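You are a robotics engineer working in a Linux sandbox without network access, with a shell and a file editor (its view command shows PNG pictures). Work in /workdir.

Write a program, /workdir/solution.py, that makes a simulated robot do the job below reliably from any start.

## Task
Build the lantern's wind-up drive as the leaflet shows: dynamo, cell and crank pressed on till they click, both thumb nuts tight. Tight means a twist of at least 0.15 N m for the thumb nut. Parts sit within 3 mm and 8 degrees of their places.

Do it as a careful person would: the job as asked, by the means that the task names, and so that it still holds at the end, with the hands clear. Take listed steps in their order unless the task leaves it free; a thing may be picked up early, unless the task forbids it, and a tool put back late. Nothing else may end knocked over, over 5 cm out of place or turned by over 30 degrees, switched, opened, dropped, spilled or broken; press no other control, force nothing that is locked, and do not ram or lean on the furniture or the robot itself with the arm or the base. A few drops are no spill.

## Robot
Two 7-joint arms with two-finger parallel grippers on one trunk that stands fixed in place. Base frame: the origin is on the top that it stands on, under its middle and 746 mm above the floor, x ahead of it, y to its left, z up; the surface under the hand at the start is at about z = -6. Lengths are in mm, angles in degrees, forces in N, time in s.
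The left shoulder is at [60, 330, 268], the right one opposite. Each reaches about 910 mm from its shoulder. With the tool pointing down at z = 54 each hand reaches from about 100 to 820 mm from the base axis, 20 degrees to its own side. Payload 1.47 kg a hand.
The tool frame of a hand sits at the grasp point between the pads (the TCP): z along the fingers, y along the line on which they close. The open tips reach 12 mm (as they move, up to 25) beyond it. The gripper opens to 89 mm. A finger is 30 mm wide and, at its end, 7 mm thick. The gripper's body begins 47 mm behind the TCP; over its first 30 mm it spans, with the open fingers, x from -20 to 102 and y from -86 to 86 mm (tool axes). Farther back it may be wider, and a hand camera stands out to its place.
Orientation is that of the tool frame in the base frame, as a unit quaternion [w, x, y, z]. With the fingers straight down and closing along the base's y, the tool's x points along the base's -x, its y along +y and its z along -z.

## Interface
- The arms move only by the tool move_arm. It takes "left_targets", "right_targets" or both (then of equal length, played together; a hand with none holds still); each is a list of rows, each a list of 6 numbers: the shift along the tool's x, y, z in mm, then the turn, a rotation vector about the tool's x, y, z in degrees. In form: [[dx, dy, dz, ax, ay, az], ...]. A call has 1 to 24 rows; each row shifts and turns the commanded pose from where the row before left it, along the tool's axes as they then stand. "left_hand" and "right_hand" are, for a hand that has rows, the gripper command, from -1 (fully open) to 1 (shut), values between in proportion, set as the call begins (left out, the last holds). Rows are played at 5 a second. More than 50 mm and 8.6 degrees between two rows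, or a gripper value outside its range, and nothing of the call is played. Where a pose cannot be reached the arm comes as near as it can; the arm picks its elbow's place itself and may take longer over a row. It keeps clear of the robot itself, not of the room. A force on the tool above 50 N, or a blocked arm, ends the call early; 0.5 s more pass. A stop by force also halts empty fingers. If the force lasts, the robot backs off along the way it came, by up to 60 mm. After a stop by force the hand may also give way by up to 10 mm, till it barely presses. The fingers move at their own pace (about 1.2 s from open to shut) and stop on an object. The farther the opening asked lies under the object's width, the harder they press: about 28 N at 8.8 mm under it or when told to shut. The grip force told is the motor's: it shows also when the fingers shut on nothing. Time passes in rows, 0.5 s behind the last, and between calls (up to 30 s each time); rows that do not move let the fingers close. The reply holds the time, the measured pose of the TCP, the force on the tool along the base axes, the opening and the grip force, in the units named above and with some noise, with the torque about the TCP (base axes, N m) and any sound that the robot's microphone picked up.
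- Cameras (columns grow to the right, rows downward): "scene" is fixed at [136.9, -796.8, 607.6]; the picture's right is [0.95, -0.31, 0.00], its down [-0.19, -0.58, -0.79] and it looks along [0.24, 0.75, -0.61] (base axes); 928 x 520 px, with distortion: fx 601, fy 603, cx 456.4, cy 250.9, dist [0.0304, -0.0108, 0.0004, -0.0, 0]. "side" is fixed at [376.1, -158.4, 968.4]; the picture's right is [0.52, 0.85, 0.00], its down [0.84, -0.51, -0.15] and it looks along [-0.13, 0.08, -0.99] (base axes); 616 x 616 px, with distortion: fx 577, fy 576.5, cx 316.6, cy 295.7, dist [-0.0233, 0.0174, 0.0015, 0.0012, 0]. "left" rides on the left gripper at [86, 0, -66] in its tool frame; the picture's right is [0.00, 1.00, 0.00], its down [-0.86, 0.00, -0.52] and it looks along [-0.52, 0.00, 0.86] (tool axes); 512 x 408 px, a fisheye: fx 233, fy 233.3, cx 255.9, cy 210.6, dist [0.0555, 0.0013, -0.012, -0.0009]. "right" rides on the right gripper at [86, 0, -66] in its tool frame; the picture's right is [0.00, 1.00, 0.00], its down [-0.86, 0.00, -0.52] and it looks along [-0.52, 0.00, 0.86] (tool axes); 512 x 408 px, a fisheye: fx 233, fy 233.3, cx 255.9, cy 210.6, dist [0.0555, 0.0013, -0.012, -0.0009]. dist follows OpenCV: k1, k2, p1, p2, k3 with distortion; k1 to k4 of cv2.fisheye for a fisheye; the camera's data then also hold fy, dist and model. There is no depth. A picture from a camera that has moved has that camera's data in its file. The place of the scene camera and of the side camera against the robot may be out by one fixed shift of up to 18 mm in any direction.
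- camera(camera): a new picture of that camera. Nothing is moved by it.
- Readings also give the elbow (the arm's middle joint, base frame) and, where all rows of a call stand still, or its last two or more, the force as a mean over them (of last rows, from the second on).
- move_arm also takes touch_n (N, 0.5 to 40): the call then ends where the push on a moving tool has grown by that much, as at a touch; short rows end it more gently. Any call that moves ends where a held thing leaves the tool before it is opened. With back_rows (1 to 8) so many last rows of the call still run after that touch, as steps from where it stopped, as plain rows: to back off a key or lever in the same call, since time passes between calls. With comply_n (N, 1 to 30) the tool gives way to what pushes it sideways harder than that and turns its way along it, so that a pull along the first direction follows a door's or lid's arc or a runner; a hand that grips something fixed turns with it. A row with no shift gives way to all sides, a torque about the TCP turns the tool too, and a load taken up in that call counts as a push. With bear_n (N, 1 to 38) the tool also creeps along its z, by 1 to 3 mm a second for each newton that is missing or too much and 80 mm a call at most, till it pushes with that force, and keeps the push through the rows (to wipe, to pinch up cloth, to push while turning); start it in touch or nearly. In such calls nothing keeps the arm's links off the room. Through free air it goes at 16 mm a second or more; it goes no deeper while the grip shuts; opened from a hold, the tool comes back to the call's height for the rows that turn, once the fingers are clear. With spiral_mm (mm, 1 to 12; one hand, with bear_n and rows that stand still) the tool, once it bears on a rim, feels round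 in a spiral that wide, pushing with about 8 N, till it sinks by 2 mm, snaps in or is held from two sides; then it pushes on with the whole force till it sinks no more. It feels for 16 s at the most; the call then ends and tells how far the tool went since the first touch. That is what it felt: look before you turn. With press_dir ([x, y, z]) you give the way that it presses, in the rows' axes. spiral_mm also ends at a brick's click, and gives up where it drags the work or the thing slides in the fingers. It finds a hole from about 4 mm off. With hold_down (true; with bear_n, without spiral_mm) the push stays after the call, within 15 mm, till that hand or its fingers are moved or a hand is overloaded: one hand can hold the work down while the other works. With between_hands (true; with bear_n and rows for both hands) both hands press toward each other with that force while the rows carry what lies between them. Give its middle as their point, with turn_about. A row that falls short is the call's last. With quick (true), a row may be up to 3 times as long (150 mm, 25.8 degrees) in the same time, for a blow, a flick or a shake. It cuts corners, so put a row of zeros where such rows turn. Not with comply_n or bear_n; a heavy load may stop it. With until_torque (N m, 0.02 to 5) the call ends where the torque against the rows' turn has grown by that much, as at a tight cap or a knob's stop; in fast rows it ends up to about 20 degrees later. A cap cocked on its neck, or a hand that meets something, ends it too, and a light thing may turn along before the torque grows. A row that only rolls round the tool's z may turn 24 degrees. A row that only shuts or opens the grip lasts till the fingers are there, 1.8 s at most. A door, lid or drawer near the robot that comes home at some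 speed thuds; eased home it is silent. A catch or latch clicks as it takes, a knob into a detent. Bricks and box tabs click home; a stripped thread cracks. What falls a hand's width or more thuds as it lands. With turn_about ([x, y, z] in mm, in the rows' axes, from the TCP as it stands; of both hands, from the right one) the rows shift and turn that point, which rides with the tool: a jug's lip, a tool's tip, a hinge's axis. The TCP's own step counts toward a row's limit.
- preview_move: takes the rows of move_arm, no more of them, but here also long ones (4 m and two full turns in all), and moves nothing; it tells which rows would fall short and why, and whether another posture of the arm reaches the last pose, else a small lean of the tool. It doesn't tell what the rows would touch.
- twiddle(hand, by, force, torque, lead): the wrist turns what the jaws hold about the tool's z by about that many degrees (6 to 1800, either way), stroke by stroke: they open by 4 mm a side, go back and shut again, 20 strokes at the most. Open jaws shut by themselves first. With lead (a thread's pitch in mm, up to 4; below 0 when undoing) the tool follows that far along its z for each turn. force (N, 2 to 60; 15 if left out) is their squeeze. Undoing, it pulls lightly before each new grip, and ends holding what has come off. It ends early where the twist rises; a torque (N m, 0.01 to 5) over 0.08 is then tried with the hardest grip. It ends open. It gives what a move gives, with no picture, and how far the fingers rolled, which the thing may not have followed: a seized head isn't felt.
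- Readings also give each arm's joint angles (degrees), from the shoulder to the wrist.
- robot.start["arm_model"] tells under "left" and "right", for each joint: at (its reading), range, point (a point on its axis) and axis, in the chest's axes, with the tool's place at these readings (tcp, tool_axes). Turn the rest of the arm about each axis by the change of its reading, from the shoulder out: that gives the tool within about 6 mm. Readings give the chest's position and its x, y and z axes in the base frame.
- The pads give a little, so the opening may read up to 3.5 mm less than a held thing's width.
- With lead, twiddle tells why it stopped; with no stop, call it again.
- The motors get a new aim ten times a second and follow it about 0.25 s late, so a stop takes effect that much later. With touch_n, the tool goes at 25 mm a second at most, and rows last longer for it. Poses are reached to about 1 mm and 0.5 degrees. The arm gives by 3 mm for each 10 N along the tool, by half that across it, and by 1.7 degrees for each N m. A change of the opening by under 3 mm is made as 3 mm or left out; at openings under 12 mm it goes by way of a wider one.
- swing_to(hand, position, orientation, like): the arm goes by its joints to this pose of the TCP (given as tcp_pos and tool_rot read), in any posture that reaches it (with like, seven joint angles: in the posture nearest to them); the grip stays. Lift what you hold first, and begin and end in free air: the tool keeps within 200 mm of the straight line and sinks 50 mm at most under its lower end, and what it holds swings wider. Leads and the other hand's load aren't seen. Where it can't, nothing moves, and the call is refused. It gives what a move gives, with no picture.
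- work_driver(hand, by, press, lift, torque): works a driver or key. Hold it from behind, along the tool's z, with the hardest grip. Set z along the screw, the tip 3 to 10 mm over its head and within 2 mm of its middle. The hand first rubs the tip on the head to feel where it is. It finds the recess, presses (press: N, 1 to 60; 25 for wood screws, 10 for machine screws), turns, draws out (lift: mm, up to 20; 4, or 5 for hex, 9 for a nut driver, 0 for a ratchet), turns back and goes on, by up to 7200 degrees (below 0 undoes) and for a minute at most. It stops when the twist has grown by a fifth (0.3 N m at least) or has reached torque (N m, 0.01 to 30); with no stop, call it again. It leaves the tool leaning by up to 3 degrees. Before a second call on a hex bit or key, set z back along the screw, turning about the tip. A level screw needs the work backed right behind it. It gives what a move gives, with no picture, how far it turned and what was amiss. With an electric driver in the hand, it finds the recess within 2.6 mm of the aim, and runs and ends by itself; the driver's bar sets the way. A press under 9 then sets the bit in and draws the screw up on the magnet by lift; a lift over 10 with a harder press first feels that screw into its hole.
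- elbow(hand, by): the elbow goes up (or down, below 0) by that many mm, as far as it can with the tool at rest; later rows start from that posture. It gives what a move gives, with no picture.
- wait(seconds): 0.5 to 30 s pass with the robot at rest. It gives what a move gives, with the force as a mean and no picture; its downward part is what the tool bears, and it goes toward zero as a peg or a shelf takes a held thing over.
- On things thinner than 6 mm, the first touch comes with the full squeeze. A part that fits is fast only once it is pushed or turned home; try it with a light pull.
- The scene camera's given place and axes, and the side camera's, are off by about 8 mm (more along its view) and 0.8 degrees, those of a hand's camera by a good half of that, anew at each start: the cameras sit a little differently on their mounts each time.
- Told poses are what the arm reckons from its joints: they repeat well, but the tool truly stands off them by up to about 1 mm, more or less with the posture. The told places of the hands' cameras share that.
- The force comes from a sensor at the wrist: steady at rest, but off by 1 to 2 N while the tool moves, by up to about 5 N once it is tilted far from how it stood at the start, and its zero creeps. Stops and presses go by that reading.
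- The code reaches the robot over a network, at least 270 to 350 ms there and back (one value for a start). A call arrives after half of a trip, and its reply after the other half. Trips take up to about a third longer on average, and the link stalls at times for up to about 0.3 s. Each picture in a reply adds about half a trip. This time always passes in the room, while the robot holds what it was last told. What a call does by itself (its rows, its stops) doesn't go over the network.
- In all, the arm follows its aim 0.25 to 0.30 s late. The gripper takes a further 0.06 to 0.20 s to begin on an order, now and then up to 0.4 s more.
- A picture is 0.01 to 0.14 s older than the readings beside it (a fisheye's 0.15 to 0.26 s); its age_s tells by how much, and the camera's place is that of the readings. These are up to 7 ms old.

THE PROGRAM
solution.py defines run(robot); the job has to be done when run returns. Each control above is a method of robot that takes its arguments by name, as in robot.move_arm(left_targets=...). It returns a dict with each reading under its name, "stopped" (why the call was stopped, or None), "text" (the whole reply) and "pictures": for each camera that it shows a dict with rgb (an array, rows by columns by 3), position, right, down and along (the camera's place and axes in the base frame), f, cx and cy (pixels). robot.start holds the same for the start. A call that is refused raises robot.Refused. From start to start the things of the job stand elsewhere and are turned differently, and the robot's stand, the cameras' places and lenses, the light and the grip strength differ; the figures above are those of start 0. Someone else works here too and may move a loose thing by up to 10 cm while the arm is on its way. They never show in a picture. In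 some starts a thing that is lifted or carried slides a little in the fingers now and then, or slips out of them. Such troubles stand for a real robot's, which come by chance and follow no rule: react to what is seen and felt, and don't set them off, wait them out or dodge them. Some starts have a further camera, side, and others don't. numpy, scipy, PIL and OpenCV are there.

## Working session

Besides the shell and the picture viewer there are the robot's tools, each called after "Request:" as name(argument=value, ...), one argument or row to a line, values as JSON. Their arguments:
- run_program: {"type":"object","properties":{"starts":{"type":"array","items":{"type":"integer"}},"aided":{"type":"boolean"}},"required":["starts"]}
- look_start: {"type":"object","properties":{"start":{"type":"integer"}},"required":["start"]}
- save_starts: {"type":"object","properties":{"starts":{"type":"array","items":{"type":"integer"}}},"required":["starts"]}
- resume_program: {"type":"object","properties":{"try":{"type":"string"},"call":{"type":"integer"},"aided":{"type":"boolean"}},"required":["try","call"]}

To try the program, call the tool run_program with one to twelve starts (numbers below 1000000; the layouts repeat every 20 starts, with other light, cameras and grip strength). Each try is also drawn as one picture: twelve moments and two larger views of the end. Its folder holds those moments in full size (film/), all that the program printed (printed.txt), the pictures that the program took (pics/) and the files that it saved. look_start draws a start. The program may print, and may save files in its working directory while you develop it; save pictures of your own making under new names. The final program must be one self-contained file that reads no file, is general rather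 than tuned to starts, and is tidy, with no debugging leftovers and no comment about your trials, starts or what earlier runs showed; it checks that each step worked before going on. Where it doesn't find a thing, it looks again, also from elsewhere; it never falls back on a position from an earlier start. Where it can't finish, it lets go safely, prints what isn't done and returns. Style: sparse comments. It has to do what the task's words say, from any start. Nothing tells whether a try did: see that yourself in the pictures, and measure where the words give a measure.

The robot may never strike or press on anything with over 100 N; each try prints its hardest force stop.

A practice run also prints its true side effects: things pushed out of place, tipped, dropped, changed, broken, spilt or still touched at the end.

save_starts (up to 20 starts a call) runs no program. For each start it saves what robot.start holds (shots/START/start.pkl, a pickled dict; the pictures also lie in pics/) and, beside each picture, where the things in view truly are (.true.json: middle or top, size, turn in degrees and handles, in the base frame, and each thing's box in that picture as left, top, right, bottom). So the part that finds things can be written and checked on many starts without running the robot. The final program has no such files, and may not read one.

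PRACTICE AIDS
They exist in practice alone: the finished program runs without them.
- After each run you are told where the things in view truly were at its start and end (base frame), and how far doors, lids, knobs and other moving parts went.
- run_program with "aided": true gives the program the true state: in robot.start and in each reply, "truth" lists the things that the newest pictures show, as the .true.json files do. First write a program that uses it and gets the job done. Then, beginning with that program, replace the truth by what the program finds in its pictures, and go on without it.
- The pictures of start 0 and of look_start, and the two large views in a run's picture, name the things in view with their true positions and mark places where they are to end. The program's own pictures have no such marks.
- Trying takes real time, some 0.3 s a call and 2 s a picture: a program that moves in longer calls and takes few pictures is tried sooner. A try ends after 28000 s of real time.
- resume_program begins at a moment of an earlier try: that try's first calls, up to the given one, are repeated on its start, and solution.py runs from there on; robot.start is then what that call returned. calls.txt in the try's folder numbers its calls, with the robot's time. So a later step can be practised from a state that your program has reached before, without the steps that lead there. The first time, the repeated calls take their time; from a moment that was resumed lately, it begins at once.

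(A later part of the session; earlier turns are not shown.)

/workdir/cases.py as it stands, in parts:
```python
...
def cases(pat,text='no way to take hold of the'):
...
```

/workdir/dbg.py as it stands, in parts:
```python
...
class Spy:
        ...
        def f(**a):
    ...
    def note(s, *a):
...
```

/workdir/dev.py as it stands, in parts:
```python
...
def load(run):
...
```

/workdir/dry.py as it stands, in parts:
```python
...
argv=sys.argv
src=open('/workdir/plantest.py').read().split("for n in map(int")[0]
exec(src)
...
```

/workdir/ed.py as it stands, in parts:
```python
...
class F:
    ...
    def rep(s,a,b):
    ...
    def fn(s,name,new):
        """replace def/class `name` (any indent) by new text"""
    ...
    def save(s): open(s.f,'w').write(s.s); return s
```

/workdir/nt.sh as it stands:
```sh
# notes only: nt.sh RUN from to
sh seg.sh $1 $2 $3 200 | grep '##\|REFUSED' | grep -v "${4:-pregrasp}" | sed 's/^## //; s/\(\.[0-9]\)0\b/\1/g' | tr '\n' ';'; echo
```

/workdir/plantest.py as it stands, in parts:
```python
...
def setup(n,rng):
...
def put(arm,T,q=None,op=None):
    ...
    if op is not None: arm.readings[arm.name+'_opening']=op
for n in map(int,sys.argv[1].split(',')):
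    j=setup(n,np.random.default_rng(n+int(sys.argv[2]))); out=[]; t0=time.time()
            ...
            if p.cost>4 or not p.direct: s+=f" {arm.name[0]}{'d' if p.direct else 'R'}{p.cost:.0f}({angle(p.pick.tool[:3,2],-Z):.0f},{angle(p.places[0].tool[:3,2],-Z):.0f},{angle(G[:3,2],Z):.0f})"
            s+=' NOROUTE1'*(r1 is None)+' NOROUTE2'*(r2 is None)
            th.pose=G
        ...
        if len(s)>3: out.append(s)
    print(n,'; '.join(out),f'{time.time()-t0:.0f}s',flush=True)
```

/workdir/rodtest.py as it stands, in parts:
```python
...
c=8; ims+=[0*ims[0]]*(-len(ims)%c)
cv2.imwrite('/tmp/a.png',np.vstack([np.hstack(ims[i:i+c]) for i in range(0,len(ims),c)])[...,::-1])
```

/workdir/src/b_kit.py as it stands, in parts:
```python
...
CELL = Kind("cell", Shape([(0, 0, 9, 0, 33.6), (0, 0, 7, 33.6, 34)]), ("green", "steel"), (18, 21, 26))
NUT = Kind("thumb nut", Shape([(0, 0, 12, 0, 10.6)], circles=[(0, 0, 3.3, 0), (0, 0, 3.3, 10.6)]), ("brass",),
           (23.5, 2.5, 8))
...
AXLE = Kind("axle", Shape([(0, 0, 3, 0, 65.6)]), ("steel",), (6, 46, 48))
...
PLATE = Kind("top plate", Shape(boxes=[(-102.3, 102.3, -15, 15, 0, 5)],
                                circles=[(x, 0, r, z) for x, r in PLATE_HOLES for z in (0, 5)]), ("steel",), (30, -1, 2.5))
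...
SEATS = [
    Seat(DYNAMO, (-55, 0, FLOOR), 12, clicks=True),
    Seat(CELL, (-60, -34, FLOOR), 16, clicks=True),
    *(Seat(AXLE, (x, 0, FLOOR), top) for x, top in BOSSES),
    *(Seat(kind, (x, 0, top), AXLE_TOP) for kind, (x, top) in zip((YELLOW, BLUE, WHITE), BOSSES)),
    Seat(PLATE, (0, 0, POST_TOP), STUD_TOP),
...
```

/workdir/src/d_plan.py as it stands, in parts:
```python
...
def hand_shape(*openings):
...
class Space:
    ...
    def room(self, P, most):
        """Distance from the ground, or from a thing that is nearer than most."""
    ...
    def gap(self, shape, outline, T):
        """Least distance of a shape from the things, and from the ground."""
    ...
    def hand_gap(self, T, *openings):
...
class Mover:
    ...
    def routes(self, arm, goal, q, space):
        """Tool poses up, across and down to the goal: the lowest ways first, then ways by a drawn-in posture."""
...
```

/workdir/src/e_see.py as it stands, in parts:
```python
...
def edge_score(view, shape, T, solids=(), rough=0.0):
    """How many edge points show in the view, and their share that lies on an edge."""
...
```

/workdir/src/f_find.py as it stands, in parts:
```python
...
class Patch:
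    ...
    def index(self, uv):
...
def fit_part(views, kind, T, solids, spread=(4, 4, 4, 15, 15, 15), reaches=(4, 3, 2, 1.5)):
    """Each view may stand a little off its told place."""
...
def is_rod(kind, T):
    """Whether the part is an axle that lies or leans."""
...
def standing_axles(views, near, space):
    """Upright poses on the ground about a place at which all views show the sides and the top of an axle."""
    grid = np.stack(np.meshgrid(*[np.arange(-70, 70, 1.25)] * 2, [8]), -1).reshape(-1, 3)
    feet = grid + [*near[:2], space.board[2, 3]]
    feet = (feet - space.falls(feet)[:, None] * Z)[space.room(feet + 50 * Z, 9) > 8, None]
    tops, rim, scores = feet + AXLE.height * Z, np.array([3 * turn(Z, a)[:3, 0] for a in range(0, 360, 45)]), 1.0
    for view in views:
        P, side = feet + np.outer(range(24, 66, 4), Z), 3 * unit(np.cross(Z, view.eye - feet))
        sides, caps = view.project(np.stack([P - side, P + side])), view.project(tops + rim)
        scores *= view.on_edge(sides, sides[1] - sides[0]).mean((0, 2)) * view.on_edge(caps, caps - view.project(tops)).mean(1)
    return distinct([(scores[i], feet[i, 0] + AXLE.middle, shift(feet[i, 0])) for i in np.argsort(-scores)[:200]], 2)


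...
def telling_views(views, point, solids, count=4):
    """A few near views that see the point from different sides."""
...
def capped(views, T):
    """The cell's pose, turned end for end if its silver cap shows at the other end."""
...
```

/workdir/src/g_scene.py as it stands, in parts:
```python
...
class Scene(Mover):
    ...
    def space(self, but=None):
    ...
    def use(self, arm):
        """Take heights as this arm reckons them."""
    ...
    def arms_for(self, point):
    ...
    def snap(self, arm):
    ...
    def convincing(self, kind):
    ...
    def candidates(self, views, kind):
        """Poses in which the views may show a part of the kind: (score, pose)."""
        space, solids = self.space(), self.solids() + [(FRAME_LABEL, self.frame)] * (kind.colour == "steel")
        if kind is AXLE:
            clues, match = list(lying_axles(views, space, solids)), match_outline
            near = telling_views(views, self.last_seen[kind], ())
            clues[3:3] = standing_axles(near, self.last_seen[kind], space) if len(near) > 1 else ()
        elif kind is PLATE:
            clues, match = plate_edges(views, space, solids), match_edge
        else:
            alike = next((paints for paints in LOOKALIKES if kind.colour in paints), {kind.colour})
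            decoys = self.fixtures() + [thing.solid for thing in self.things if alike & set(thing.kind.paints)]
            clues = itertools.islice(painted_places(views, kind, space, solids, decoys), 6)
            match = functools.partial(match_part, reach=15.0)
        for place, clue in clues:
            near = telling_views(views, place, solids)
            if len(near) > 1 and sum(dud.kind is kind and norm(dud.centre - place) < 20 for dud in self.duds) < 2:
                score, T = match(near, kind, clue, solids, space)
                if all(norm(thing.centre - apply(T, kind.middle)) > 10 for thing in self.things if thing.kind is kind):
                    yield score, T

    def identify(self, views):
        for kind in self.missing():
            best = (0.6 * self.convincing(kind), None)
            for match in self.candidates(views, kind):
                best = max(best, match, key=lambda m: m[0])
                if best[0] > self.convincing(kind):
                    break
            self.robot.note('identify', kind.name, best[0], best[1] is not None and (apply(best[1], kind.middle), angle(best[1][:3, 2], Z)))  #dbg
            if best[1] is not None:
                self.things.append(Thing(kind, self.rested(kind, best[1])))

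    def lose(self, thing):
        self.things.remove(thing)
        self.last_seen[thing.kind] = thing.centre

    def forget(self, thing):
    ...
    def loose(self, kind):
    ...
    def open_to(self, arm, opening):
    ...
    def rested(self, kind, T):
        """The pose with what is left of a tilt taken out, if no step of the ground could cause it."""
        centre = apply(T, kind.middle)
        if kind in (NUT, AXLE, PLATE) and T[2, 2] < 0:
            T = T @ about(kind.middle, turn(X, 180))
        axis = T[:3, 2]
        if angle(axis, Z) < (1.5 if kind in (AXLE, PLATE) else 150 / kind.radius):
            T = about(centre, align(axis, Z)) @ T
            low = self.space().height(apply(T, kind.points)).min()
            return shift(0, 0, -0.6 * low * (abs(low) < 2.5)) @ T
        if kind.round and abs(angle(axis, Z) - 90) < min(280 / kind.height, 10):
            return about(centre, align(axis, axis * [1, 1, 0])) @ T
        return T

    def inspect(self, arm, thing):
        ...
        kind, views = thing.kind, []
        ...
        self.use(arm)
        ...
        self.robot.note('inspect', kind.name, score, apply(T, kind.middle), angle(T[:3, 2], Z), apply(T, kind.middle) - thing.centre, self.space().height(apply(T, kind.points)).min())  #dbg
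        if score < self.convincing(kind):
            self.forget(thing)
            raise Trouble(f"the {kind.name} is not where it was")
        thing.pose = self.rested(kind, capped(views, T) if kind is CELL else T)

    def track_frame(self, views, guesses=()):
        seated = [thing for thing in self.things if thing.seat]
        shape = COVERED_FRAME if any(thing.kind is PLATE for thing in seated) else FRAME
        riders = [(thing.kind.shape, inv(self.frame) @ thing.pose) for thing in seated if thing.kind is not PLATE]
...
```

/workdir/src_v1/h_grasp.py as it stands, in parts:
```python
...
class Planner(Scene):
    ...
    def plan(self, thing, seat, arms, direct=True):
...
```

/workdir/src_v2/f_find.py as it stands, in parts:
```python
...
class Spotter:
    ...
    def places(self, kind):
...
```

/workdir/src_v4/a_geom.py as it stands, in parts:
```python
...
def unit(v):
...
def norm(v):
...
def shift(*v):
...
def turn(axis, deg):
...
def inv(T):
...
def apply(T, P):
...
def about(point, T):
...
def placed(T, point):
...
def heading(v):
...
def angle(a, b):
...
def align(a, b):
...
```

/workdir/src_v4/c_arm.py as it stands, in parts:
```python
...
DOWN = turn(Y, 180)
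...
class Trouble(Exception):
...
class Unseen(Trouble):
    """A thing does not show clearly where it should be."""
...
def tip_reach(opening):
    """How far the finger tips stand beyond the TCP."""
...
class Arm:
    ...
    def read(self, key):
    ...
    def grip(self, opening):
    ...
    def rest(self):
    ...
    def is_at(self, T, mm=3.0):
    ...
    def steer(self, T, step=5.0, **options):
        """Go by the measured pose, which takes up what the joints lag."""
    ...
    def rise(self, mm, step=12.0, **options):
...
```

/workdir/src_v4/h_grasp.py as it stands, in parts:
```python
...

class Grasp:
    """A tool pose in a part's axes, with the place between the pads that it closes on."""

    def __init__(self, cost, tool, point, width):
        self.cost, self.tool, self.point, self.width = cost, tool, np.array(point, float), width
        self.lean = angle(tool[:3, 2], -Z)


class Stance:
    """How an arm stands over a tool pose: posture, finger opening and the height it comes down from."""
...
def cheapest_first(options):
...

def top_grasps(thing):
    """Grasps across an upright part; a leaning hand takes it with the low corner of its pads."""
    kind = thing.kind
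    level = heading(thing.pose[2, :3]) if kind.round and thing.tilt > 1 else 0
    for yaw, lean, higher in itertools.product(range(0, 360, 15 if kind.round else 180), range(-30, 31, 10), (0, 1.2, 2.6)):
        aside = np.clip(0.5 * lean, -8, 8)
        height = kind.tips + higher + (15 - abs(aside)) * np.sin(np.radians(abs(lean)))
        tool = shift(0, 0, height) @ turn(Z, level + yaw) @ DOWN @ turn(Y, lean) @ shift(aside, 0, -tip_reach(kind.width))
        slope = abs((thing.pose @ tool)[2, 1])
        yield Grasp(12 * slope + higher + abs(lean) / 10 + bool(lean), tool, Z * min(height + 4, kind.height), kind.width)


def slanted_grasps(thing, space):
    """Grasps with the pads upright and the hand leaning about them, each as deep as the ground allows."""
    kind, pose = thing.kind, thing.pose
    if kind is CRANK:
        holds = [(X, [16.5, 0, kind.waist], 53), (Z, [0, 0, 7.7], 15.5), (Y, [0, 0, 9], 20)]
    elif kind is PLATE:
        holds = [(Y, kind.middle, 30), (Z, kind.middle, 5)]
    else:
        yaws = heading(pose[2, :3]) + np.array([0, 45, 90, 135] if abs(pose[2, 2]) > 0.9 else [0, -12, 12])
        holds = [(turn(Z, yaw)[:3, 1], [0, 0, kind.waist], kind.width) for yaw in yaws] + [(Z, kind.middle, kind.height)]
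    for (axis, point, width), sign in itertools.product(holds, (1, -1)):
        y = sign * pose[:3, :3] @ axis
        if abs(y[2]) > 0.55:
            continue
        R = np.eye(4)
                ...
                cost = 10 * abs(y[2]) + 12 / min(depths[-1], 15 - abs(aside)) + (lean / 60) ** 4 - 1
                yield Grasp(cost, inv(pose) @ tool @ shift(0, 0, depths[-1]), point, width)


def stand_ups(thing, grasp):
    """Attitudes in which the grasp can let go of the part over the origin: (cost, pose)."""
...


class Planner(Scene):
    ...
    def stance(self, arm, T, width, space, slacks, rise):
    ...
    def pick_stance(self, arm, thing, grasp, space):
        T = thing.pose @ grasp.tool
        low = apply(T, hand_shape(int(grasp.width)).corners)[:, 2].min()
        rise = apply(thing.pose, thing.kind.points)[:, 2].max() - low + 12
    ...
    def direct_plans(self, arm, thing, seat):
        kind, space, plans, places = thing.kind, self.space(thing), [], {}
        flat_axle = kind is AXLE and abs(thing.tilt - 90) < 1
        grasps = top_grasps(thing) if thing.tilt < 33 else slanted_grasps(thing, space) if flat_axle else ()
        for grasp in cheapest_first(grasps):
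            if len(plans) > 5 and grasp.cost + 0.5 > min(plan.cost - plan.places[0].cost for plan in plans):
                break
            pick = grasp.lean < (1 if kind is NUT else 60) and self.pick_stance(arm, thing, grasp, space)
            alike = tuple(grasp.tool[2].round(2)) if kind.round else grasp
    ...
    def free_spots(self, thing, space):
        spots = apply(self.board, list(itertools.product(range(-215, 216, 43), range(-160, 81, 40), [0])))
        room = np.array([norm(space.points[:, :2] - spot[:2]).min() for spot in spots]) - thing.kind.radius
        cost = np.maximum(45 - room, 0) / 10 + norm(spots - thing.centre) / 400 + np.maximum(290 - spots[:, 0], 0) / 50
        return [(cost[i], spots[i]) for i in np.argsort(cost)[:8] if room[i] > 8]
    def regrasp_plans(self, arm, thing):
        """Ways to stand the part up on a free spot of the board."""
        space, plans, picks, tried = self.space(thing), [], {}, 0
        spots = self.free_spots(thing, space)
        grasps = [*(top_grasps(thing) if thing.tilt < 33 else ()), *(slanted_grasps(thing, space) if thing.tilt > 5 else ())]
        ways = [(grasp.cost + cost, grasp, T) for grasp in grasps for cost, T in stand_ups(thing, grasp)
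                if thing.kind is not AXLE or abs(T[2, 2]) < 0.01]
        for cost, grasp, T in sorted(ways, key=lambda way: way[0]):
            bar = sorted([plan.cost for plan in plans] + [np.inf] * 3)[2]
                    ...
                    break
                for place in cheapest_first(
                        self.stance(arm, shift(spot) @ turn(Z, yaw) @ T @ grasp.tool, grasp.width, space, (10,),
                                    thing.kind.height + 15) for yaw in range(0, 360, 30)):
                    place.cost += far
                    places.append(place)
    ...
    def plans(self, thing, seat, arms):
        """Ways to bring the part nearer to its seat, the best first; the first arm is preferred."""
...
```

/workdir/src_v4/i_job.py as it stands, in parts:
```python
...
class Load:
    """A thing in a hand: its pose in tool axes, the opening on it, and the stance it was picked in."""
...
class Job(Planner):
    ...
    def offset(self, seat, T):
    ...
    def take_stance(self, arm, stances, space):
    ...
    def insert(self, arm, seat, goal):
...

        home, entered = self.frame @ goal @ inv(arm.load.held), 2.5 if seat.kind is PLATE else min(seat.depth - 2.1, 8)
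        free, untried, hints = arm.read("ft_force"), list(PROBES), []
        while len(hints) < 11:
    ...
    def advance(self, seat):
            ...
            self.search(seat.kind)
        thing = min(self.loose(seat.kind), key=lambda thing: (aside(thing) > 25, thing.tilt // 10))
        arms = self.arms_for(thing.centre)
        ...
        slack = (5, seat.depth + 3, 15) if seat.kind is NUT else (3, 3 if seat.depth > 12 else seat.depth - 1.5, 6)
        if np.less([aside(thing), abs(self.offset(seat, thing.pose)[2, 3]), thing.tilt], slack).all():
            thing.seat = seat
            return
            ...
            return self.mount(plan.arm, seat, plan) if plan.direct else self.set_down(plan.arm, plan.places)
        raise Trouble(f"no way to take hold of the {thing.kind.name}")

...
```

```bash
cd /workdir && cat > /tmp/e.py <<'EOF'
from ed import F
h=F('h_grasp.py')
h.fn('Grasp','''
class Grasp:
    """A tool pose in the axes of a part that lies at a pose, with the place between the pads that it closes on."""

    def __init__(self, cost, pose, tool, point, width):
        self.cost, self.pose, self.tool, self.point, self.width = cost, pose, tool, np.array(point, float), width
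        self.lean = angle(tool[:3, 2], -Z)
''')
h.fn('top_grasps','''
def top_grasps(thing):
    """Grasps across an upright part; a leaning hand takes it with the low corner of its pads."""
    kind = thing.kind
    level = heading(thing.pose[2, :3]) if kind.round and thing.tilt > 1 else 0
    for yaw, lean, higher, along in itertools.product(range(0, 360, 15 if kind.round else 180), range(-30, 31, 10),
                                                      (0, 1.2, 2.6), (0, -25, 25, -50, 50) if kind is PLATE else (0,)):
        aside = np.clip(0.5 * lean, -8, 8)
        height = kind.tips + higher + (15 - abs(aside)) * np.sin(np.radians(abs(lean)))
        tool = shift(along, 0, height) @ turn(Z, level + yaw) @ DOWN @ turn(Y, lean) @ shift(aside, 0, -tip_reach(kind.width))
        cost = 12 * abs((thing.pose @ tool)[2, 1]) + higher + abs(lean) / 10 + bool(lean) + abs(along) / 8
        yield Grasp(cost, thing.pose, tool, [along, 0, min(height + 4, kind.height)], kind.width)


def rod_grasps(thing):
    """Grasps whose finger tips reach just under the middle of a lying axle: across it, or from end to end."""
    holds = [(0.08 * abs(along - 33), along, 0, 0, 0) for along in (33, 43, 53, 63, 72)]
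    holds += [(2 + (lean / 45) ** 2, along, 0, lean, 15) for along in (34, 48, 54, 59) for lean in (20, 28, 36, 45, 55)]
    holds += [(4 + (aside / 11) ** 4, AXLE.middle[2], 90, 0, aside) for aside in (-16, -14, -11, -6, 0, 6, 11, 14, 16)]
    for end, (cost, along, yaw, lean, aside), depth, roll in itertools.product((1, -1), holds, (1, 2, 3.5, 6), (0, 180)):
        z = end * thing.pose[:3, 2]
        pose = shift(thing.centre) @ turn(Z, heading(-z)) @ turn(Y, -angle(z, Z)) @ shift(-AXLE.middle)
        width = AXLE.height if yaw else AXLE.width
        tool = shift(-depth, 0, along) @ turn(Y, -90 - lean) @ turn(Z, yaw) @ shift(-aside, 0, -tip_reach(width))
        yield Grasp(cost + 4 / depth - 2, pose, tool @ turn(Z, roll), along * Z, width)
''')
h.rep('holds = [(X, [16.5, 0, kind.waist], 53), (Z, [0, 0, 7.7], 15.5), (Y, [0, 0, 9], 20)]','holds = [(X, [16.5, 0, kind.waist], 53), (Z, [0, 0, 7.7], 15.5), (Y, [0, 0, 9], 20), (Y, [36, 0, 14], 14)]')
h.rep('holds = [(Y, kind.middle, 30), (Z, kind.middle, 5)]','holds = [hold for x in (0, -40, 40) for hold in ((Y, [x, 0, 2.5], 30), (Z, [x, 9 * np.sign(pose[2, 1]), 2.5], 5))]')
h.rep('yield Grasp(cost, inv(pose) @ tool','yield Grasp(cost, pose, inv(pose) @ tool')
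h.fn('stand_ups','''
def stand_ups(kind, grasp):
    """Attitudes in which the grasp can let go of the part over the origin: (cost, pose)."""
    tool = grasp.pose @ grasp.tool
    y = unit(tool[:3, 1] * [1, 1, 0])
    level = placed(align(tool[:3, 1], y) @ grasp.pose, 0)
    tilt = heading([level[2, 2], np.cross(Z, level[:3, 2]) @ y])
    length = level[:3, 2 if kind.round else 0]
    flat = align(length, length * [1, 1, 0]) @ level
    if kind is PLATE and grasp.width == kind.height:
        ways = [(10.0, flat @ turn(X, lean)) for lean in (-35, 35)]
    elif kind is AXLE or abs(grasp.tool[2, 1]) > 0.5:
        ways = [(20.0, flat)]
    else:
        topple = np.degrees(np.arctan2(kind.width, kind.height))
        lefts = [(0, 0.0), (0.3 * topple, 50 / topple), (0.6 * topple, 130 / topple), (0.9 * topple, 12.0)]
        ways = [(cost, turn(y, sign * left - tilt) @ level) for left, cost in lefts + [(90, 20.0)] * (abs(tilt) > 60)
                for sign in (1, -1) if left <= abs(tilt) + 10 and (sign * tilt >= 0 or abs(tilt) > 150)]
        ways += [(26.0, level)] * (abs(tilt) > 100)
    corners = hand_shape(int(grasp.width), int(grasp.width) + 10).corners
    for cost, T in ways:
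        T = shift(*-apply(T, kind.middle)[:2], -apply(T, kind.points)[:, 2].min()) @ T
        lean = angle((T @ grasp.tool)[:3, 2], -Z)
        fall = max(1.6 - apply(T @ grasp.tool, corners)[:, 2].min(), 0)
        if lean < 72 and fall < 9:
            yield cost + 0.5 * fall + (lean / 60) ** 4, shift(0, 0, fall) @ T
''')
h.rep('''        T = thing.pose @ grasp.tool
        low =''','''        T = grasp.pose @ grasp.tool
        low =''')
h.rep('''        flat_axle = kind is AXLE and abs(thing.tilt - 90) < 1
        grasps = top_grasps(thing) if thing.tilt < 33 else slanted_grasps(thing, space) if flat_axle else ()
''','''        flat_axle = kind is AXLE and abs(thing.tilt - 90) < 1e-3
        grasps = top_grasps(thing) if thing.tilt < 33 else rod_grasps(thing) if flat_axle else ()
''')
h.rep('grasp.lean < (1 if kind is NUT else 60)','grasp.lean < (1 if kind is NUT else 65)')
h.rep('for spot in spots]) - thing.kind.radius\n','for spot in spots]) - min(thing.kind.radius, 35)\n')
h.rep('''        grasps = [*(top_grasps(thing) if thing.tilt < 33 else ()), *(slanted_grasps(thing, space) if thing.tilt > 5 else ())]
        ways = [(grasp.cost + cost, grasp, T) for grasp in grasps for cost, T in stand_ups(thing, grasp)
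                if thing.kind is not AXLE or abs(T[2, 2]) < 0.01]
''','''        slanted = () if thing.tilt < 5 else rod_grasps(thing) if kind is AXLE else slanted_grasps(thing, space)
        grasps = [*(top_grasps(thing) if thing.tilt < 33 else ()), *slanted]
        ways = [(grasp.cost + cost, grasp, T) for grasp in grasps for cost, T in stand_ups(kind, grasp)]
''')
h.rep('space, plans, picks, tried = self.space(thing), [], {}, 0','kind, space, plans, picks, tried = thing.kind, self.space(thing), [], {}, 0')
h.rep('''                for place in cheapest_first(
                        self.stance(arm, shift(spot) @ turn(Z, yaw) @ T @ grasp.tool, grasp.width, space, (10,),
                                    thing.kind.height + 15) for yaw in range(0, 360, 30)):
''','''                poses = [shift(spot) @ turn(Z, yaw) @ T for yaw in range(0, 360, 30)]
                for place in cheapest_first(
                        self.stance(arm, pose @ grasp.tool, grasp.width, space, (10,), kind.height + 15)
                        for pose in poses if space.gap(kind.shape, kind.points, pose)[0] > 8):
''')
g=F('g_scene.py')
g.rep('''        axis = T[:3, 2]
        if angle(axis, Z) <''','''        axis = T[:3, 2]
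        flat = about(centre, align(axis, axis * [1, 1, 0])) @ T
        if is_rod(kind, T):
            P = apply(T, np.outer(range(4, 63, 2), Z))
            falls = self.space().falls(P) - kind.width / 2
            return shift(0, 0, -falls.mean()) @ flat if np.ptp(P[:, 2] - falls) < 0.1 and falls.max() < 3.5 else T
        if angle(axis, Z) <''')
g.rep('''        if kind.round and abs(angle(axis, Z) - 90) < min(280 / kind.height, 10):
            return about(centre, align(axis, axis * [1, 1, 0])) @ T
        return T
''','''        return flat if kind.round and abs(angle(axis, Z) - 90) < min(280 / kind.height, 10) else T
''')
g.rep('''                if best[0] > self.convincing(kind):
''','''                if best[0] > self.convincing(kind) * (1.6 if kind is AXLE else 1):
''')
g.rep('self.last_seen[thing.kind] = thing.centre','self.last_seen.setdefault(thing.kind, thing.centre)')
g.rep('''        if score < self.convincing(kind):
            self.forget(thing)''','''        if score < self.convincing(kind) * (0.6 if kind is AXLE and not is_rod(kind, T) else 1):
            self.forget(thing)''')
g.rep('''            near = telling_views(views, self.last_seen[kind], ())
            clues[3:3] = standing_axles(near, self.last_seen[kind], space) if len(near) > 1 else ()
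''','''            last = self.last_seen.get(kind, self.frame[:3, 3])
            near = telling_views(views, last * [1, 1, 0], ())
            clues[3:3] = standing_axles(near, last, space) if len(near) > 1 else ()
''')
F('f_find.py').rep('np.arange(-70, 70, 1.25)','np.arange(-100, 100, 1.25)')
j=F('i_job.py')
j.fn('pick','''
    def confirm(self, arm, thing):
        """A last look at the part from just above it."""
        kind, view, solids = thing.kind, self.snap(arm), self.solids(thing)
        pose = fit_part([view], kind, thing.pose, solids, (0.5, 0.5, 0.01, 0.01, 0.01, 0.3), (3, 2, 1.5))
        count, score = edge_score(view, kind.shape, pose, solids, kind.rough)
        self.robot.note('pregrasp', kind.name, count, score, pose[:3, 3] - thing.pose[:3, 3])  #dbg
        if count > 25 and score < 0.15 * self.strictness:
            raise Unseen(f"the {kind.name} has moved")
        if count > 25:
            thing.pose = pose

    def reach_under(self, arm, thing):
        """Lower the finger tips to the ground beside a lying axle, which also tells its height."""
        if arm.rise(-3.5, 0.5, touch_n=3):
            arm.rest()
            error = self.space().hand_gap(arm.pose, arm.opening)[1]
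            self.robot.note('under', error)  #dbg
            thing.pose = shift(0, 0, error * (abs(error) < 2)) @ thing.pose

    def pick(self, thing, plan):
        arm, kind, grasp, rod = plan.arm, thing.kind, plan.grasp, is_rod(thing.kind, thing.pose)
        self.use(arm)
        self.open_to(arm, plan.pick.opening)
        self.take_stance(arm, [plan.pick], self.space())
        self.arm, thing.pose = arm, grasp.pose
        self.robot.note('plan', thing.kind.name, arm.name, plan.direct, [plan.grasp.cost, plan.pick.cost, plan.places[0].cost], 'lean', angle(plan.pick.tool[:3, 2], -Z), angle(plan.places[0].tool[:3, 2], -Z), 'left', angle((plan.places[0].tool @ inv(grasp.tool))[:3, 2], Z), grasp.point, grasp.width)  #dbg
        if not rod:
            self.confirm(arm, thing)
        T = thing.pose @ grasp.tool
        arm.steer(shift(0, 0, plan.pick.rise - 8) @ T, touch_n=5) or arm.steer(T, touch_n=5)
        if not arm.is_at(T, 1.8):
            raise Trouble(f"something is in the way at the {kind.name}")
        if rod and grasp.width == kind.width:
            self.reach_under(arm, thing)
        arm.grip(0)
        if abs(arm.opening - grasp.width) > min(3.5, 0.27 * grasp.width):
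            arm.grip(plan.pick.opening)
            self.forget(thing)
            raise Trouble(f"the fingers missed the {kind.name}")
        self.last_seen.pop(kind, None)
        held = inv(arm.pose) @ thing.pose
        point = apply(held, grasp.point)
        held = shift(0, -point[1], 0) @ about(point, align((held @ grasp.tool)[:3, 1], Y)) @ held
        arm.load = Load(thing, held, arm.opening, Stance(0, arm.pose, plan.pick.joints, plan.pick.opening, plan.pick.rise))
        self.snap(arm)  #dbg
''')
j.rep('''        home, entered = self.frame @ goal @ inv(arm.load.held), 2.5 if seat.kind is PLATE else min(seat.depth - 2.1, 8)
''','''        home, entered = self.frame @ goal @ inv(arm.load.held), seat.depth - (12 if seat.depth > 12 else 2.1)
''')
j.rep('key=lambda thing: (aside(thing) > 25, thing.tilt // 10))','key=lambda thing: (aside(thing) > 25, thing.tilt < 15))')
j.rep('''        if np.less([aside(thing), abs(self.offset(seat, thing.pose)[2, 3]), thing.tilt], slack).all():
''','''        if seat.kind is not AXLE and all(np.less([aside(thing), abs(self.offset(seat, thing.pose)[2, 3]), thing.tilt], slack)):
''')
j.rep('''        raise Trouble(f"no way to take hold''','''        if thing.kind.colour == "steel":
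            self.forget(thing)
        raise Trouble(f"no way to take hold''')
EOF
python3 - < /tmp/e.py && cat src/[a-z]_*.py dbg.py > /tmp/sol.py && python3 -m pyflakes /tmp/sol.py
cat > /tmp/s.py <<'EOF'
exec(open('/workdir/cases.py').read())
for pat in ('013_*','014_*'):
  for v,j,t in cases(pat):
    seat=next(s for s in SEATS if s.kind is t.kind and not any(x.seat is s for x in j.things))
    t.pose=j.rested(t.kind,t.pose); t0=time.time()
    ps=j.plans(t,seat,j.arms_for(t.centre))
    print(v.f[9:],t.kind.name,apply(inv(j.frame),t.centre).round(),round(t.tilt),round(heading((inv(j.frame)@t.pose)[:,2])),'NOPLAN' if not ps else (ps[0].direct,round(ps[0].cost),ps[0].grasp.width,round(ps[0].grasp.lean),ps[0].grasp.point[2]),'%ds'%(time.time()-t0),flush=True)
EOF
python3 - < /tmp/s.py
```

```text
100/k0348 axle [ -95. -148.    3.] 90 127 (False, 32, 6, 90, np.float64(72.0)) 18s
102/k0245 axle [-105. -109.    3.] 90 -143 NOPLAN 30s
102/k0318 axle [-76. -53.  11.] 77 77 (False, 31, 6, 70, np.float64(54.0)) 11s
102/k0441 axle [-78. -61.  10.] 75 80 (False, 30, 6, 70, np.float64(48.0)) 6s
103/k0215 axle [-35. -95.   3.] 90 -143 NOPLAN 39s
104/k0485 axle [-301. -268.   17.] 59 77 NOPLAN 8s
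104/k0595 axle [-257. -123.    3.] 90 -90 NOPLAN 13s
105/k0229 axle [-98. -60.   9.] 79 106 (False, 28, 6, 70, np.float64(54.0)) 5s
106/k0310 axle [-124.  -71.    3.] 90 -155 NOPLAN 25s
106/k0349 axle [-188. -103.    3.] 90 -155 (False, 28, 6, 90, np.float64(33.0)) 25s
107/k0619 axle [ 187. -140.    3.] 90 169 NOPLAN 14s
108/k0221 axle [-117.  -81.    3.] 90 -38 (True, 6, 6, 62, np.float64(54.0)) 15s
108/k0367 axle [-116. -119.    3.] 90 1 NOPLAN 20s
109/k0241 axle [-105.  -65.    7.] 83 30 (False, 36, 6, 70, np.float64(59.0)) 21s
109/k0460 axle [-226. -198.    3.] 90 -180 (True, 7, 6, 62, np.float64(48.0)) 8s
110/k0804 axle [118.  40.   3.] 90 -104 (False, 35, 6, 62, np.float64(59.0)) 30s
111/k0255 axle [-13. -63.   9.] 80 79 (False, 28, 6, 70, np.float64(34.0)) 7s
20/k0871 axle [102.   0.  30.] 3 102 NOPLAN 7s
21/k0667 crank [159.  -4.   8.] 164 -90 (False, 30, 14, 144, np.float64(14.0)) 21s
25/k0306 axle [-79. -71.   3.] 90 -153 (True, 7, 6, 45, np.float64(59.0)) 23s
34/k0495 axle [-127.  -77.    3.] 90 -60 NOPLAN 25s
python3.13: No module named pyflakes
```

```bash
cd /workdir && cat >> dev.py <<'EOF'
def topmap(j,t,px=240,half=100):
    sp=j.space(t); im=np.full((px,px,3),255,np.uint8); c=t.centre
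    g=np.stack(np.meshgrid(np.linspace(-half,half,px),np.linspace(half,-half,px),[0]),-1)[:,:,0]@j.frame[:3,:3].T+[c[0],c[1],j.board[2,3]+50]
    h=50-sp.falls(g.reshape(-1,3)).reshape(px,px); im[h>1]=(255,170,170); im[h<-1]=(200,200,200)
    for P,col in ((sp.points,None),(apply(t.pose,t.kind.points),(0,160,0))):
        q=((P-c)@j.frame[:3,:3])[:,:2]*[1,-1]*px/2/half+px/2
        for p,z in zip(q.round().astype(int),P[:,2]):
            if 0<=p.min() and p.max()<px: im[p[1],p[0]]=col or (0,0,min(255,int(4*max(z,0))))
    return im
EOF
cat > /tmp/s.py <<'EOF'
exec(open('/workdir/cases.py').read())
ims=[]
for pat in ('013_*','014_*'):
  for v,j,t in cases(pat):
    if v.f[9:] in '100/k0348 102/k0245 103/k0215 104/k0595 106/k0310 106/k0349 107/k0619 108/k0367 110/k0804 34/k0495':
        im=topmap(j,t); cv2.putText(im,v.f[9:],(3,12),0,0.4,(0,0,0)); ims.append(im)
from PIL import Image
Image.fromarray(np.vstack([np.hstack(ims[:5]),np.hstack(ims[5:10])])).save('/tmp/a.png')
EOF
python3 - < /tmp/s.py
```

```text
(no output)
```

View /tmp/a.png

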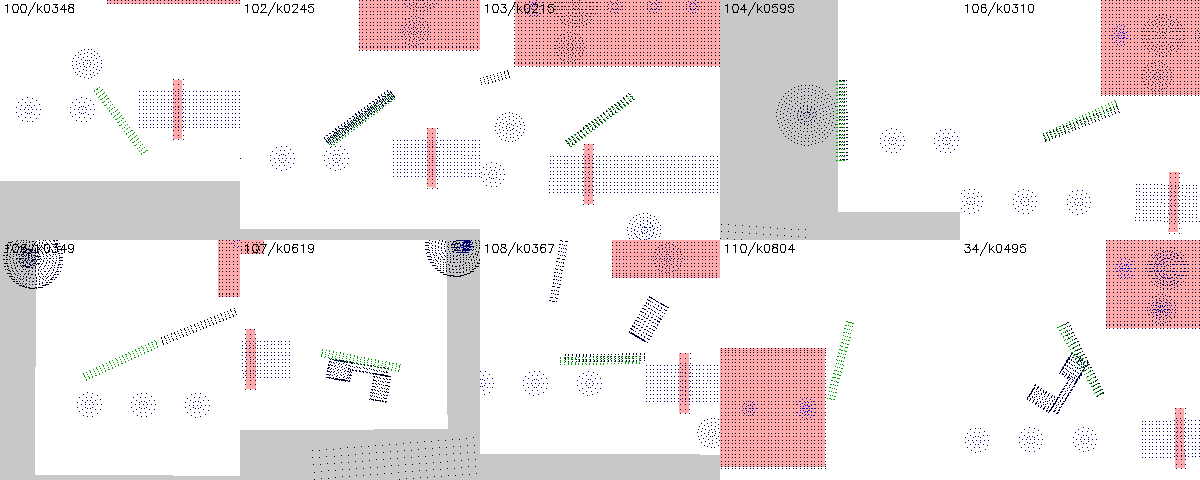

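```bash
cd /workdir && cat > /tmp/e.py <<'EOF'
from ed import F
g=F('g_scene.py')
g.rep('''        thing.pose = self.rested(kind, capped(views, T) if kind is CELL else T)
''','''        thing.pose = self.rested(kind, capped(views, T) if kind is CELL else T)
        for twin in self.loose(kind):
            if twin is not thing and norm(twin.centre - thing.centre) < 10:
                self.lose(twin)
''')
EOF
python3 - < /tmp/e.py
cat > mcrod.py <<'EOF'
exec(open('/workdir/plantest.py').read().split("for n in map(int")[0])
def rodcase(i):
    rng=np.random.default_rng(i); j=setup(int(rng.integers(20)),rng); k=2+int(rng.integers(3))
    for seat in SEATS[:k]:
        x=j.loose(seat.kind)[0]; x.seat=seat; x.pose=j.frame@seat.pose
    th=j.loose(AXLE)[0]; sp=j.space(th)
    def clear(T): 
        P=apply(T,np.outer(range(0,67,2),Z)); return sp.room(P,5).min()>2.95 and np.ptp(sp.falls(P))<.1
    while True:
        s=rng.random(); p=s*th.centre+(1-s)*(j.frame@SEATS[k].pose)[:3,3]+rng.normal(0,30,3); p[2]=50
        p[2]-=sp.falls(p[None])[0]-3
        T=shift(p)@turn(Z,rng.uniform(0,360))@turn(X,90)@shift(-AXLE.middle)
        if clear(T): break
    for _ in range(int(rng.integers(200))):
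        if clear(T@shift(.5,0,0)): T=T@shift(.5,0,0)
    th.pose=T; return j,th,SEATS[k]
if len(sys.argv)>2:
  for i in range(int(sys.argv[1]),int(sys.argv[2])):
    j,th,seat=rodcase(i); t0=time.time(); o=f'{i} seat{SEATS.index(seat)-1} {apply(inv(j.frame),th.centre).round()}'
    for it in range(4):
        ps=j.plans(th,seat,j.arms_for(th.centre))
        if not ps: o+=' NOPLAN'; break
        p=ps[0]; arm=p.arm; put(arm,shift(300,np.sign(arm.shoulder[1])*150,200)@DOWN@turn(Z,30*np.sign(arm.shoulder[1])),op=p.pick.opening)
        r1=next(j.routes(arm,p.pick.hover,p.pick.joints,j.space()),None)
        put(arm,p.pick.tool,p.pick.joints,p.grasp.width); arm.load=Load(th,inv(p.grasp.tool),p.grasp.width,None)
        r2=next(j.routes(arm,p.places[0].hover,p.places[0].joints,j.space(th)),None); arm.load=None
        o+=f" {arm.name[0]}{'D' if p.direct else 'R'}{p.cost:.0f}({angle(p.pick.tool[:3,2],-Z):.0f},{angle(p.places[0].tool[:3,2],-Z):.0f},s{p.grasp.point[2]:.0f},w{p.grasp.width:.0f},c{p.places[0].tool[2,0]:.1f})"+' NOROUTE1'*(r1 is None)+' NOROUTE2'*(r2 is None)
        if p.direct: break
        th.pose=j.rested(AXLE,p.places[0].tool@inv(p.grasp.tool))
    print(o,f'{time.time()-t0:.0f}s',flush=True)
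EOF
(OMP_NUM_THREADS=1 timeout 560 python3 mcrod.py 0 20 > /tmp/o1 2>&1 &); OMP_NUM_THREADS=1 timeout 560 python3 mcrod.py 20 40 > /tmp/o2 2>&1; sleep 5; cat /tmp/o1 /tmp/o2
```

```text
0 seat1 [-157. -116.    3.] lD9(45,45,s59,w6,c-0.7) 23s
1 seat3 [ -82. -176.    3.] lD8(36,54,s59,w6,c0.8) 25s
2 seat1 [-110.  -73.    3.] lD6(36,54,s59,w6,c0.8) 19s
3 seat2 [-158. -122.    3.] lD12(55,35,s59,w6,c-0.6) 21s
4 seat2 [-191. -157.    3.] NOPLAN 15s
5 seat1 [ -78. -119.    3.] rR32(0,0,s53,w6,c-0.0) rD6(28,62,s59,w6,c0.9) 48s
6 seat2 [-109. -109.    3.] lD6(28,62,s59,w6,c0.9) 15s
7 seat2 [-55. -75.   3.] rD7(28,62,s59,w6,c0.9) 31s
8 seat2 [-105. -117.    3.] lR29(0,0,s43,w6,c-0.0) lR28(0,0,s33,w6,c-0.0) lR28(0,0,s33,w6,c-0.0) lR28(0,0,s33,w6,c-0.0) 62s
9 seat2 [-84. -58.   3.] lD10(55,35,s59,w6,c-0.6) 43s
10 seat2 [-72. -99.   3.] lD9(28,62,s48,w6,c0.9) 29s
11 seat1 [-116. -101.    3.] lD6(28,62,s59,w6,c0.9) 13s
12 seat3 [-109.  -52.    3.] lD7(45,45,s59,w6,c-0.7) 13s
13 seat3 [-103.  -60.    3.] lD9(36,54,s59,w6,c0.8) 29s
14 seat2 [-95. -98.   3.] lR35(0,0,s72,w6,c-0.0) lD6(28,62,s59,w6,c0.9) 35s
15 seat3 [-112. -135.    3.] lR30(0,0,s63,w6,c-0.0) rD9(45,45,s59,w6,c-0.7) 37s
16 seat3 [-140. -113.    3.] lD8(28,62,s59,w6,c0.9) 24s
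17 seat2 [-155. -141.    3.] NOPLAN 17s
20 seat1 [-77. -93.   3.] lD6(28,62,s59,w6,c0.9) 24s
21 seat1 [-120.  -96.    3.] lD6(28,62,s59,w6,c0.9) 18s
22 seat3 [-117.  -37.    3.] lD8(45,45,s59,w6,c-0.7) 29s
23 seat3 [-111. -183.    3.] rD7(36,54,s59,w6,c0.8) 14s
24 seat2 [-124.  -99.    3.] lR29(0,0,s33,w6,c-0.0) rD8(28,62,s59,w6,c0.9) 59s
25 seat1 [-188.  -93.    3.] rD11(36,54,s59,w6,c-0.8) 21s
26 seat3 [-48. -69.   3.] rD11(28,62,s59,w6,c0.9) 46s
27 seat2 [  0. -16.   9.] NOPLAN 54s
28 seat1 [-133.  -43.    3.] lD6(36,54,s59,w6,c0.8) 14s
29 seat1 [-221.  -83.    3.] lD6(36,54,s59,w6,c0.8) 12s
30 seat3 [ -5. -38.   9.] NOPLAN 51s
31 seat3 [-64. -95.   3.] lR28(0,0,s33,w6,c-0.0) lD7(28,62,s59,w6,c0.9) 43s
32 seat1 [-146. -103.    3.] lD6(28,62,s59,w6,c0.9) 14s
33 seat2 [-135.  -67.    3.] lD12(28,62,s48,w6,c0.9) NOROUTE1 NOROUTE2 29s
34 seat3 [ -65. -105.    3.] lR32(0,0,s63,w6,c-0.0) lD7(36,54,s59,w6,c0.8) 49s
35 seat2 [-103.  -56.    3.] lD7(45,45,s54,w6,c-0.7) 19s
36 seat3 [ -28. -111.    3.] rR35(0,0,s33,w66,c0.0) rD7(36,54,s59,w6,c0.8) 40s
```

```bash
cd /workdir && cat > /tmp/s.py <<'EOF'
exec(open('/workdir/mcrod.py').read())
ims=[]
for i in (4,17,27,30,8):
    j,t,seat=rodcase(i)
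    if i==8:
        p=j.plans(t,seat,j.arms_for(t.centre))[0]; t.pose=j.rested(AXLE,p.places[0].tool@inv(p.grasp.tool))
    sp=j.space(t)
    best=sorted(((min(sp.hand_gap(g.pose@g.tool,g.width,g.width+5)),g.width,round(g.lean),g.point[2]) for g in rod_grasps(t)),reverse=True)[:4]
    print(i,t.centre,np.round(best,1).tolist())
    ims.append(topmap(j,t))
from PIL import Image
Image.fromarray(np.hstack(ims)).save('/tmp/a.png')
EOF
python3 - < /tmp/s.py
```

```text
4 [158.55 204.24   9.  ] [[2.1, 65.6, 90.0, 33.0], [2.1, 65.6, 90.0, 33.0], [2.1, 65.6, 90.0, 33.0], [2.1, 65.6, 90.0, 33.0]]
17 [169.55 167.21   9.  ] [[1.8, 6.0, 90.0, 72.0], [1.8, 6.0, 90.0, 72.0], [0.8, 6.0, 90.0, 72.0], [0.8, 6.0, 90.0, 72.0]]
27 [ 374.89 -151.05   12.  ] [[0.6, 6.0, 62.0, 59.0], [0.3, 6.0, 62.0, 59.0], [0.2, 6.0, 62.0, 59.0], [-0.2, 6.0, 62.0, 59.0]]
30 [286.12  28.01  16.  ] [[0.0, 6.0, 62.0, 54.0], [-0.4, 65.6, 90.0, 33.0], [-0.4, 65.6, 90.0, 33.0], [-0.4, 65.6, 90.0, 33.0]]
8 [ 349.44 -184.47    9.  ] [[2.1, 65.6, 90.0, 33.0], [2.1, 65.6, 90.0, 33.0], [2.1, 65.6, 90.0, 33.0], [2.1, 65.6, 90.0, 33.0]]
```

View /tmp/a.png

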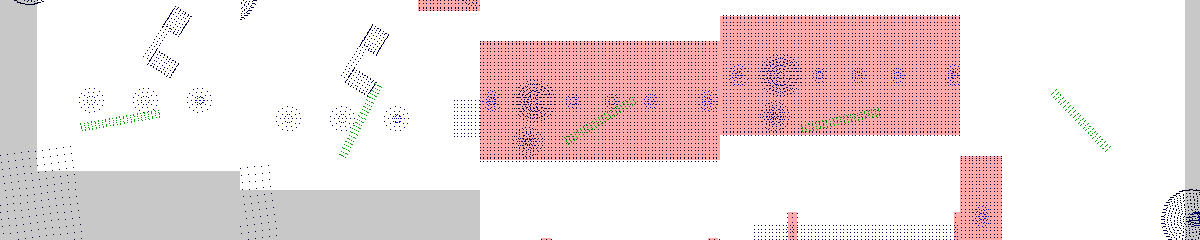

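```bash
cd /workdir && diff src_v4/d_plan.py src/d_plan.py; diff src_v3/d_plan.py src/d_plan.py | head -20; sh nt.sh 014_start21 640 1100 'frame\|pregrasp' | cut -c1-3000
```

```text
12c12
<     for x, y0, y1, z0, z1 in ((15, 0, 7, -40, 0), (10, 0, 11, -40, -14), (15, 0, 22, -55, -32), (15, 0, 42, -95, -47)):
---
>     for x, y0, y1, z0, z1 in ((15, 0, 7, -40, 0), (10, 0, 11, -40, -14), (15, 0, 22, -55, -32), (15, 0, 47, -95, -46)):
56a57,61
>     def falls(self, P):
>         """How far each point is straight above the ground."""
>         sky = P.mean(0) + 1e4 * Z
>         return 1e4 * (np.min([shape.hits(apply(to, sky), (P - sky) @ to[:3, :3].T) for shape, to in self.ground], 0) - 1)
> 
60,61d64
<         sky = centre + 1e4 * Z
<         falls = 1e4 * (np.min([shape.hits(apply(to, sky), (P - sky) @ to[:3, :3].T) for shape, to in self.ground], 0) - 1)
63c66
<         lift, *tilt = linprog([1, 0, 0], -levers, falls, bounds=[(None, None), (-20, 20), (-20, 20)]).x
---
>         lift, *tilt = linprog([1, 0, 0], -levers, self.falls(P), bounds=[(None, None), (-20, 20), (-20, 20)]).x
12c12
<     for x, y0, y1, z0, z1 in ((15, 0, 7, -40, 0), (10, 0, 11, -40, -14), (15, 0, 22, -55, -32), (15, 0, 42, -95, -47)):
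---
>     for x, y0, y1, z0, z1 in ((15, 0, 7, -40, 0), (10, 0, 11, -40, -14), (15, 0, 22, -55, -32), (15, 0, 47, -95, -46)):
47c47,48
<         self.to_board, self.to_frame, self.to_leaflet = inv(board), inv(frame), inv(board @ LEAFLET_PLACE)
---
>         self.ground = (GROUND, inv(board)), (FRAME_BASE, inv(frame))
>         self.to_leaflet = inv(board @ LEAFLET_PLACE)
54,55c55,67
<         Q = apply(self.to_board, P)
<         return np.min([BOARD.distance(Q), Q[..., 2] + BOARD_DEPTH, FRAME_FLOOR.distance(apply(self.to_frame, P))], 0)
---
>         return np.min([shape.distance(apply(T, P)) for shape, T in self.ground], 0)
> 
>     def falls(self, P):
>         """How far each point is straight above the ground."""
>         sky = P.mean(0) + 1e4 * Z
>         return 1e4 * (np.min([shape.hits(apply(to, sky), (P - sky) @ to[:3, :3].T) for shape, to in self.ground], 0) - 1)
> 
@651 identify crank 0.47 [[318.25,-206.36,15.16],165.12];@661 inspect crank 0.64 [318.06,-206.29,14.45] 164.03 [-0.19,0.07,-0.71] -1.14;@661 TROUBLE no way to take hold of the crank;@676 inspect crank 0.67 [318.44,-205.42,14.87] 163.29 [0.37,0.88,0.42] -0.51;@680 plan crank right False [1.42,7.7,1.02] lean 10.0 63.29 left 90.0;@682 TROUBLE something is in the way at the crank;@701 inspect crank 0.62 [318.93,-206.71,15.1] 163.23 [0.57,-0.44,0.03] -0.49;@701 TROUBLE no way to take hold of the crank;@721 inspect crank 0.66 [318.37,-205.97,14.71] 162.75 [-0.56,0.74,-0.18] -0.57;@721 TROUBLE no way to take hold of the crank;@737 inspect crank 0.64 [318.35,-205.95,14.49] 162.9 [-0.02,0.02,-0.23] -0.83;@737 TROUBLE no way to take hold of the crank;@752 inspect crank 0.71 [317.6,-205.65,14.7] 163.7 [-0.75,0.3,0.21] -0.81;@752 TROUBLE no way to take hold of the crank;@767 inspect crank 0.73 [317.9,-205.62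,14.74] 164.17 [0.3,0.02,0.05] -0.88;@767 TROUBLE no way to take hold of the crank;@782 inspect crank 0.73 [317.82,-205.72,14.8] 164.1 [-0.09,-0.09,0.06] -0.8;@791 plan crank left False [2.44,8.7,0.92] lean 10.0 64.1 left 90.0;@793 TROUBLE something is in the way at the crank;@810 inspect crank 0.58 [318.18,-207.03,14.83] 164.21 [0.47,-0.45,-0.17] -1.02;@815 plan crank left False [2.69,11.06,0.94] lean 10.11 64.28 left 90.0;@817 TROUBLE something is in the way at the crank;@834 inspect crank 0.58 [318.0,-207.34,14.66] 163.99 [0.29,-0.36,-0.18] -1.11;@839 plan crank left False [3.05,14.72,1.11] lean 20.0 53.99 left 90.0;@841 TROUBLE something is in the way at the crank;@858 inspect crank 0.55 [318.31,-207.02,14.86] 162.61 [0.28,0.46,0.2] -0.66;@863 plan crank left False [3.42,21.03,0.9] lean 10.28 62.77 left 90.0;@865 TROUBLE something is in the way at the crank;@885 inspect crank 0.59 [317.98,-206.53,14.64] 164.2 [-0.21,0.61,-0.01] -1.0;@890 plan crank right False [2.01,11.02,0.26] lean 45.02 29.29 left 90.0;@914 inspect crank -0.12 [320.47,-266.73,36.52] 31.62 [-11.28,-6.73,-3.83] 9.49;@914 TROUBLE the crank is not where it was;@935 identify crank 0.55 [[306.88,-273.78,14.89],163.59];@951 inspect crank 0.66 [306.78,-274.42,14.61] 163.33 [-0.11,-0.65,-0.48] -0.99;@956 plan crank left False [3.22,0.08,1.62] lean 10.08 63.37 left 90.0;@962 TROUBLE the crank slipped out;@983 identify crank 0.47 [[321.06,-259.96,15.28],163.53];@997 inspect crank 0.55 [321.23,-260.64,14.88] 162.66 [0.17,-0.69,-0.6] -0.69;@1002 plan crank left False [3.11,0.08,0.79] lean 10.02 62.67 left 90.0;@1009 TROUBLE the crank slipped out;@1029 identify crank 0.62 [[330.56,-283.47,14.66],94.04];@1039 inspect crank 0.93 [330.6,-283.2,13.76] 87.68 [0.04,0.27,-0.9] -1.45;@1043 plan crank right False [2.58,0.09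,0.34] lean 33.3 33.06 left 21.62;@1063 inspect crank 0.77 [333.95,-265.22,21.0] 3.0 [1.37,-5.53,-2.28] 0.21;@1067 plan crank right True [0.0,0.38,0.0] lean 0.0 0.0 left 0.0;@1080 entry [-0.01,0.63,6.18] [-0.52,0.15,-0.1];@1082 push [-0.64,0.21,6.08] [-0.11,0.08,-0.18];@1085 probe [1.15
```

```bash
cd /workdir && ls runs/014_start21 | head -8; ls runs/014_start21/film; python3 - <<'EOF'
from PIL import Image
import glob
im=Image.open('/workdir/start0/pics/000_scene.png'); print(im.size)
for f in sorted(glob.glob('/workdir/runs/014_start21/film/*'))[:2]: print(f,Image.open(f).size)
EOF
```

```text
calls.txt
film
film.png
k0005.pkl
k0008.pkl
k0011.pkl
k0014.pkl
k0017.pkl
00_0s.png
01_53s.png
02_106s.png
03_220s.png
04_400s.png
05_618s.png
06_991s.png
07_1317s.png
08_1622s.png
09_1995s.png
10_2455s.png
11_2988s.png
(928, 520)
/workdir/runs/014_start21/film/00_0s.png (640, 400)
/workdir/runs/014_start21/film/01_53s.png (640, 400)
```

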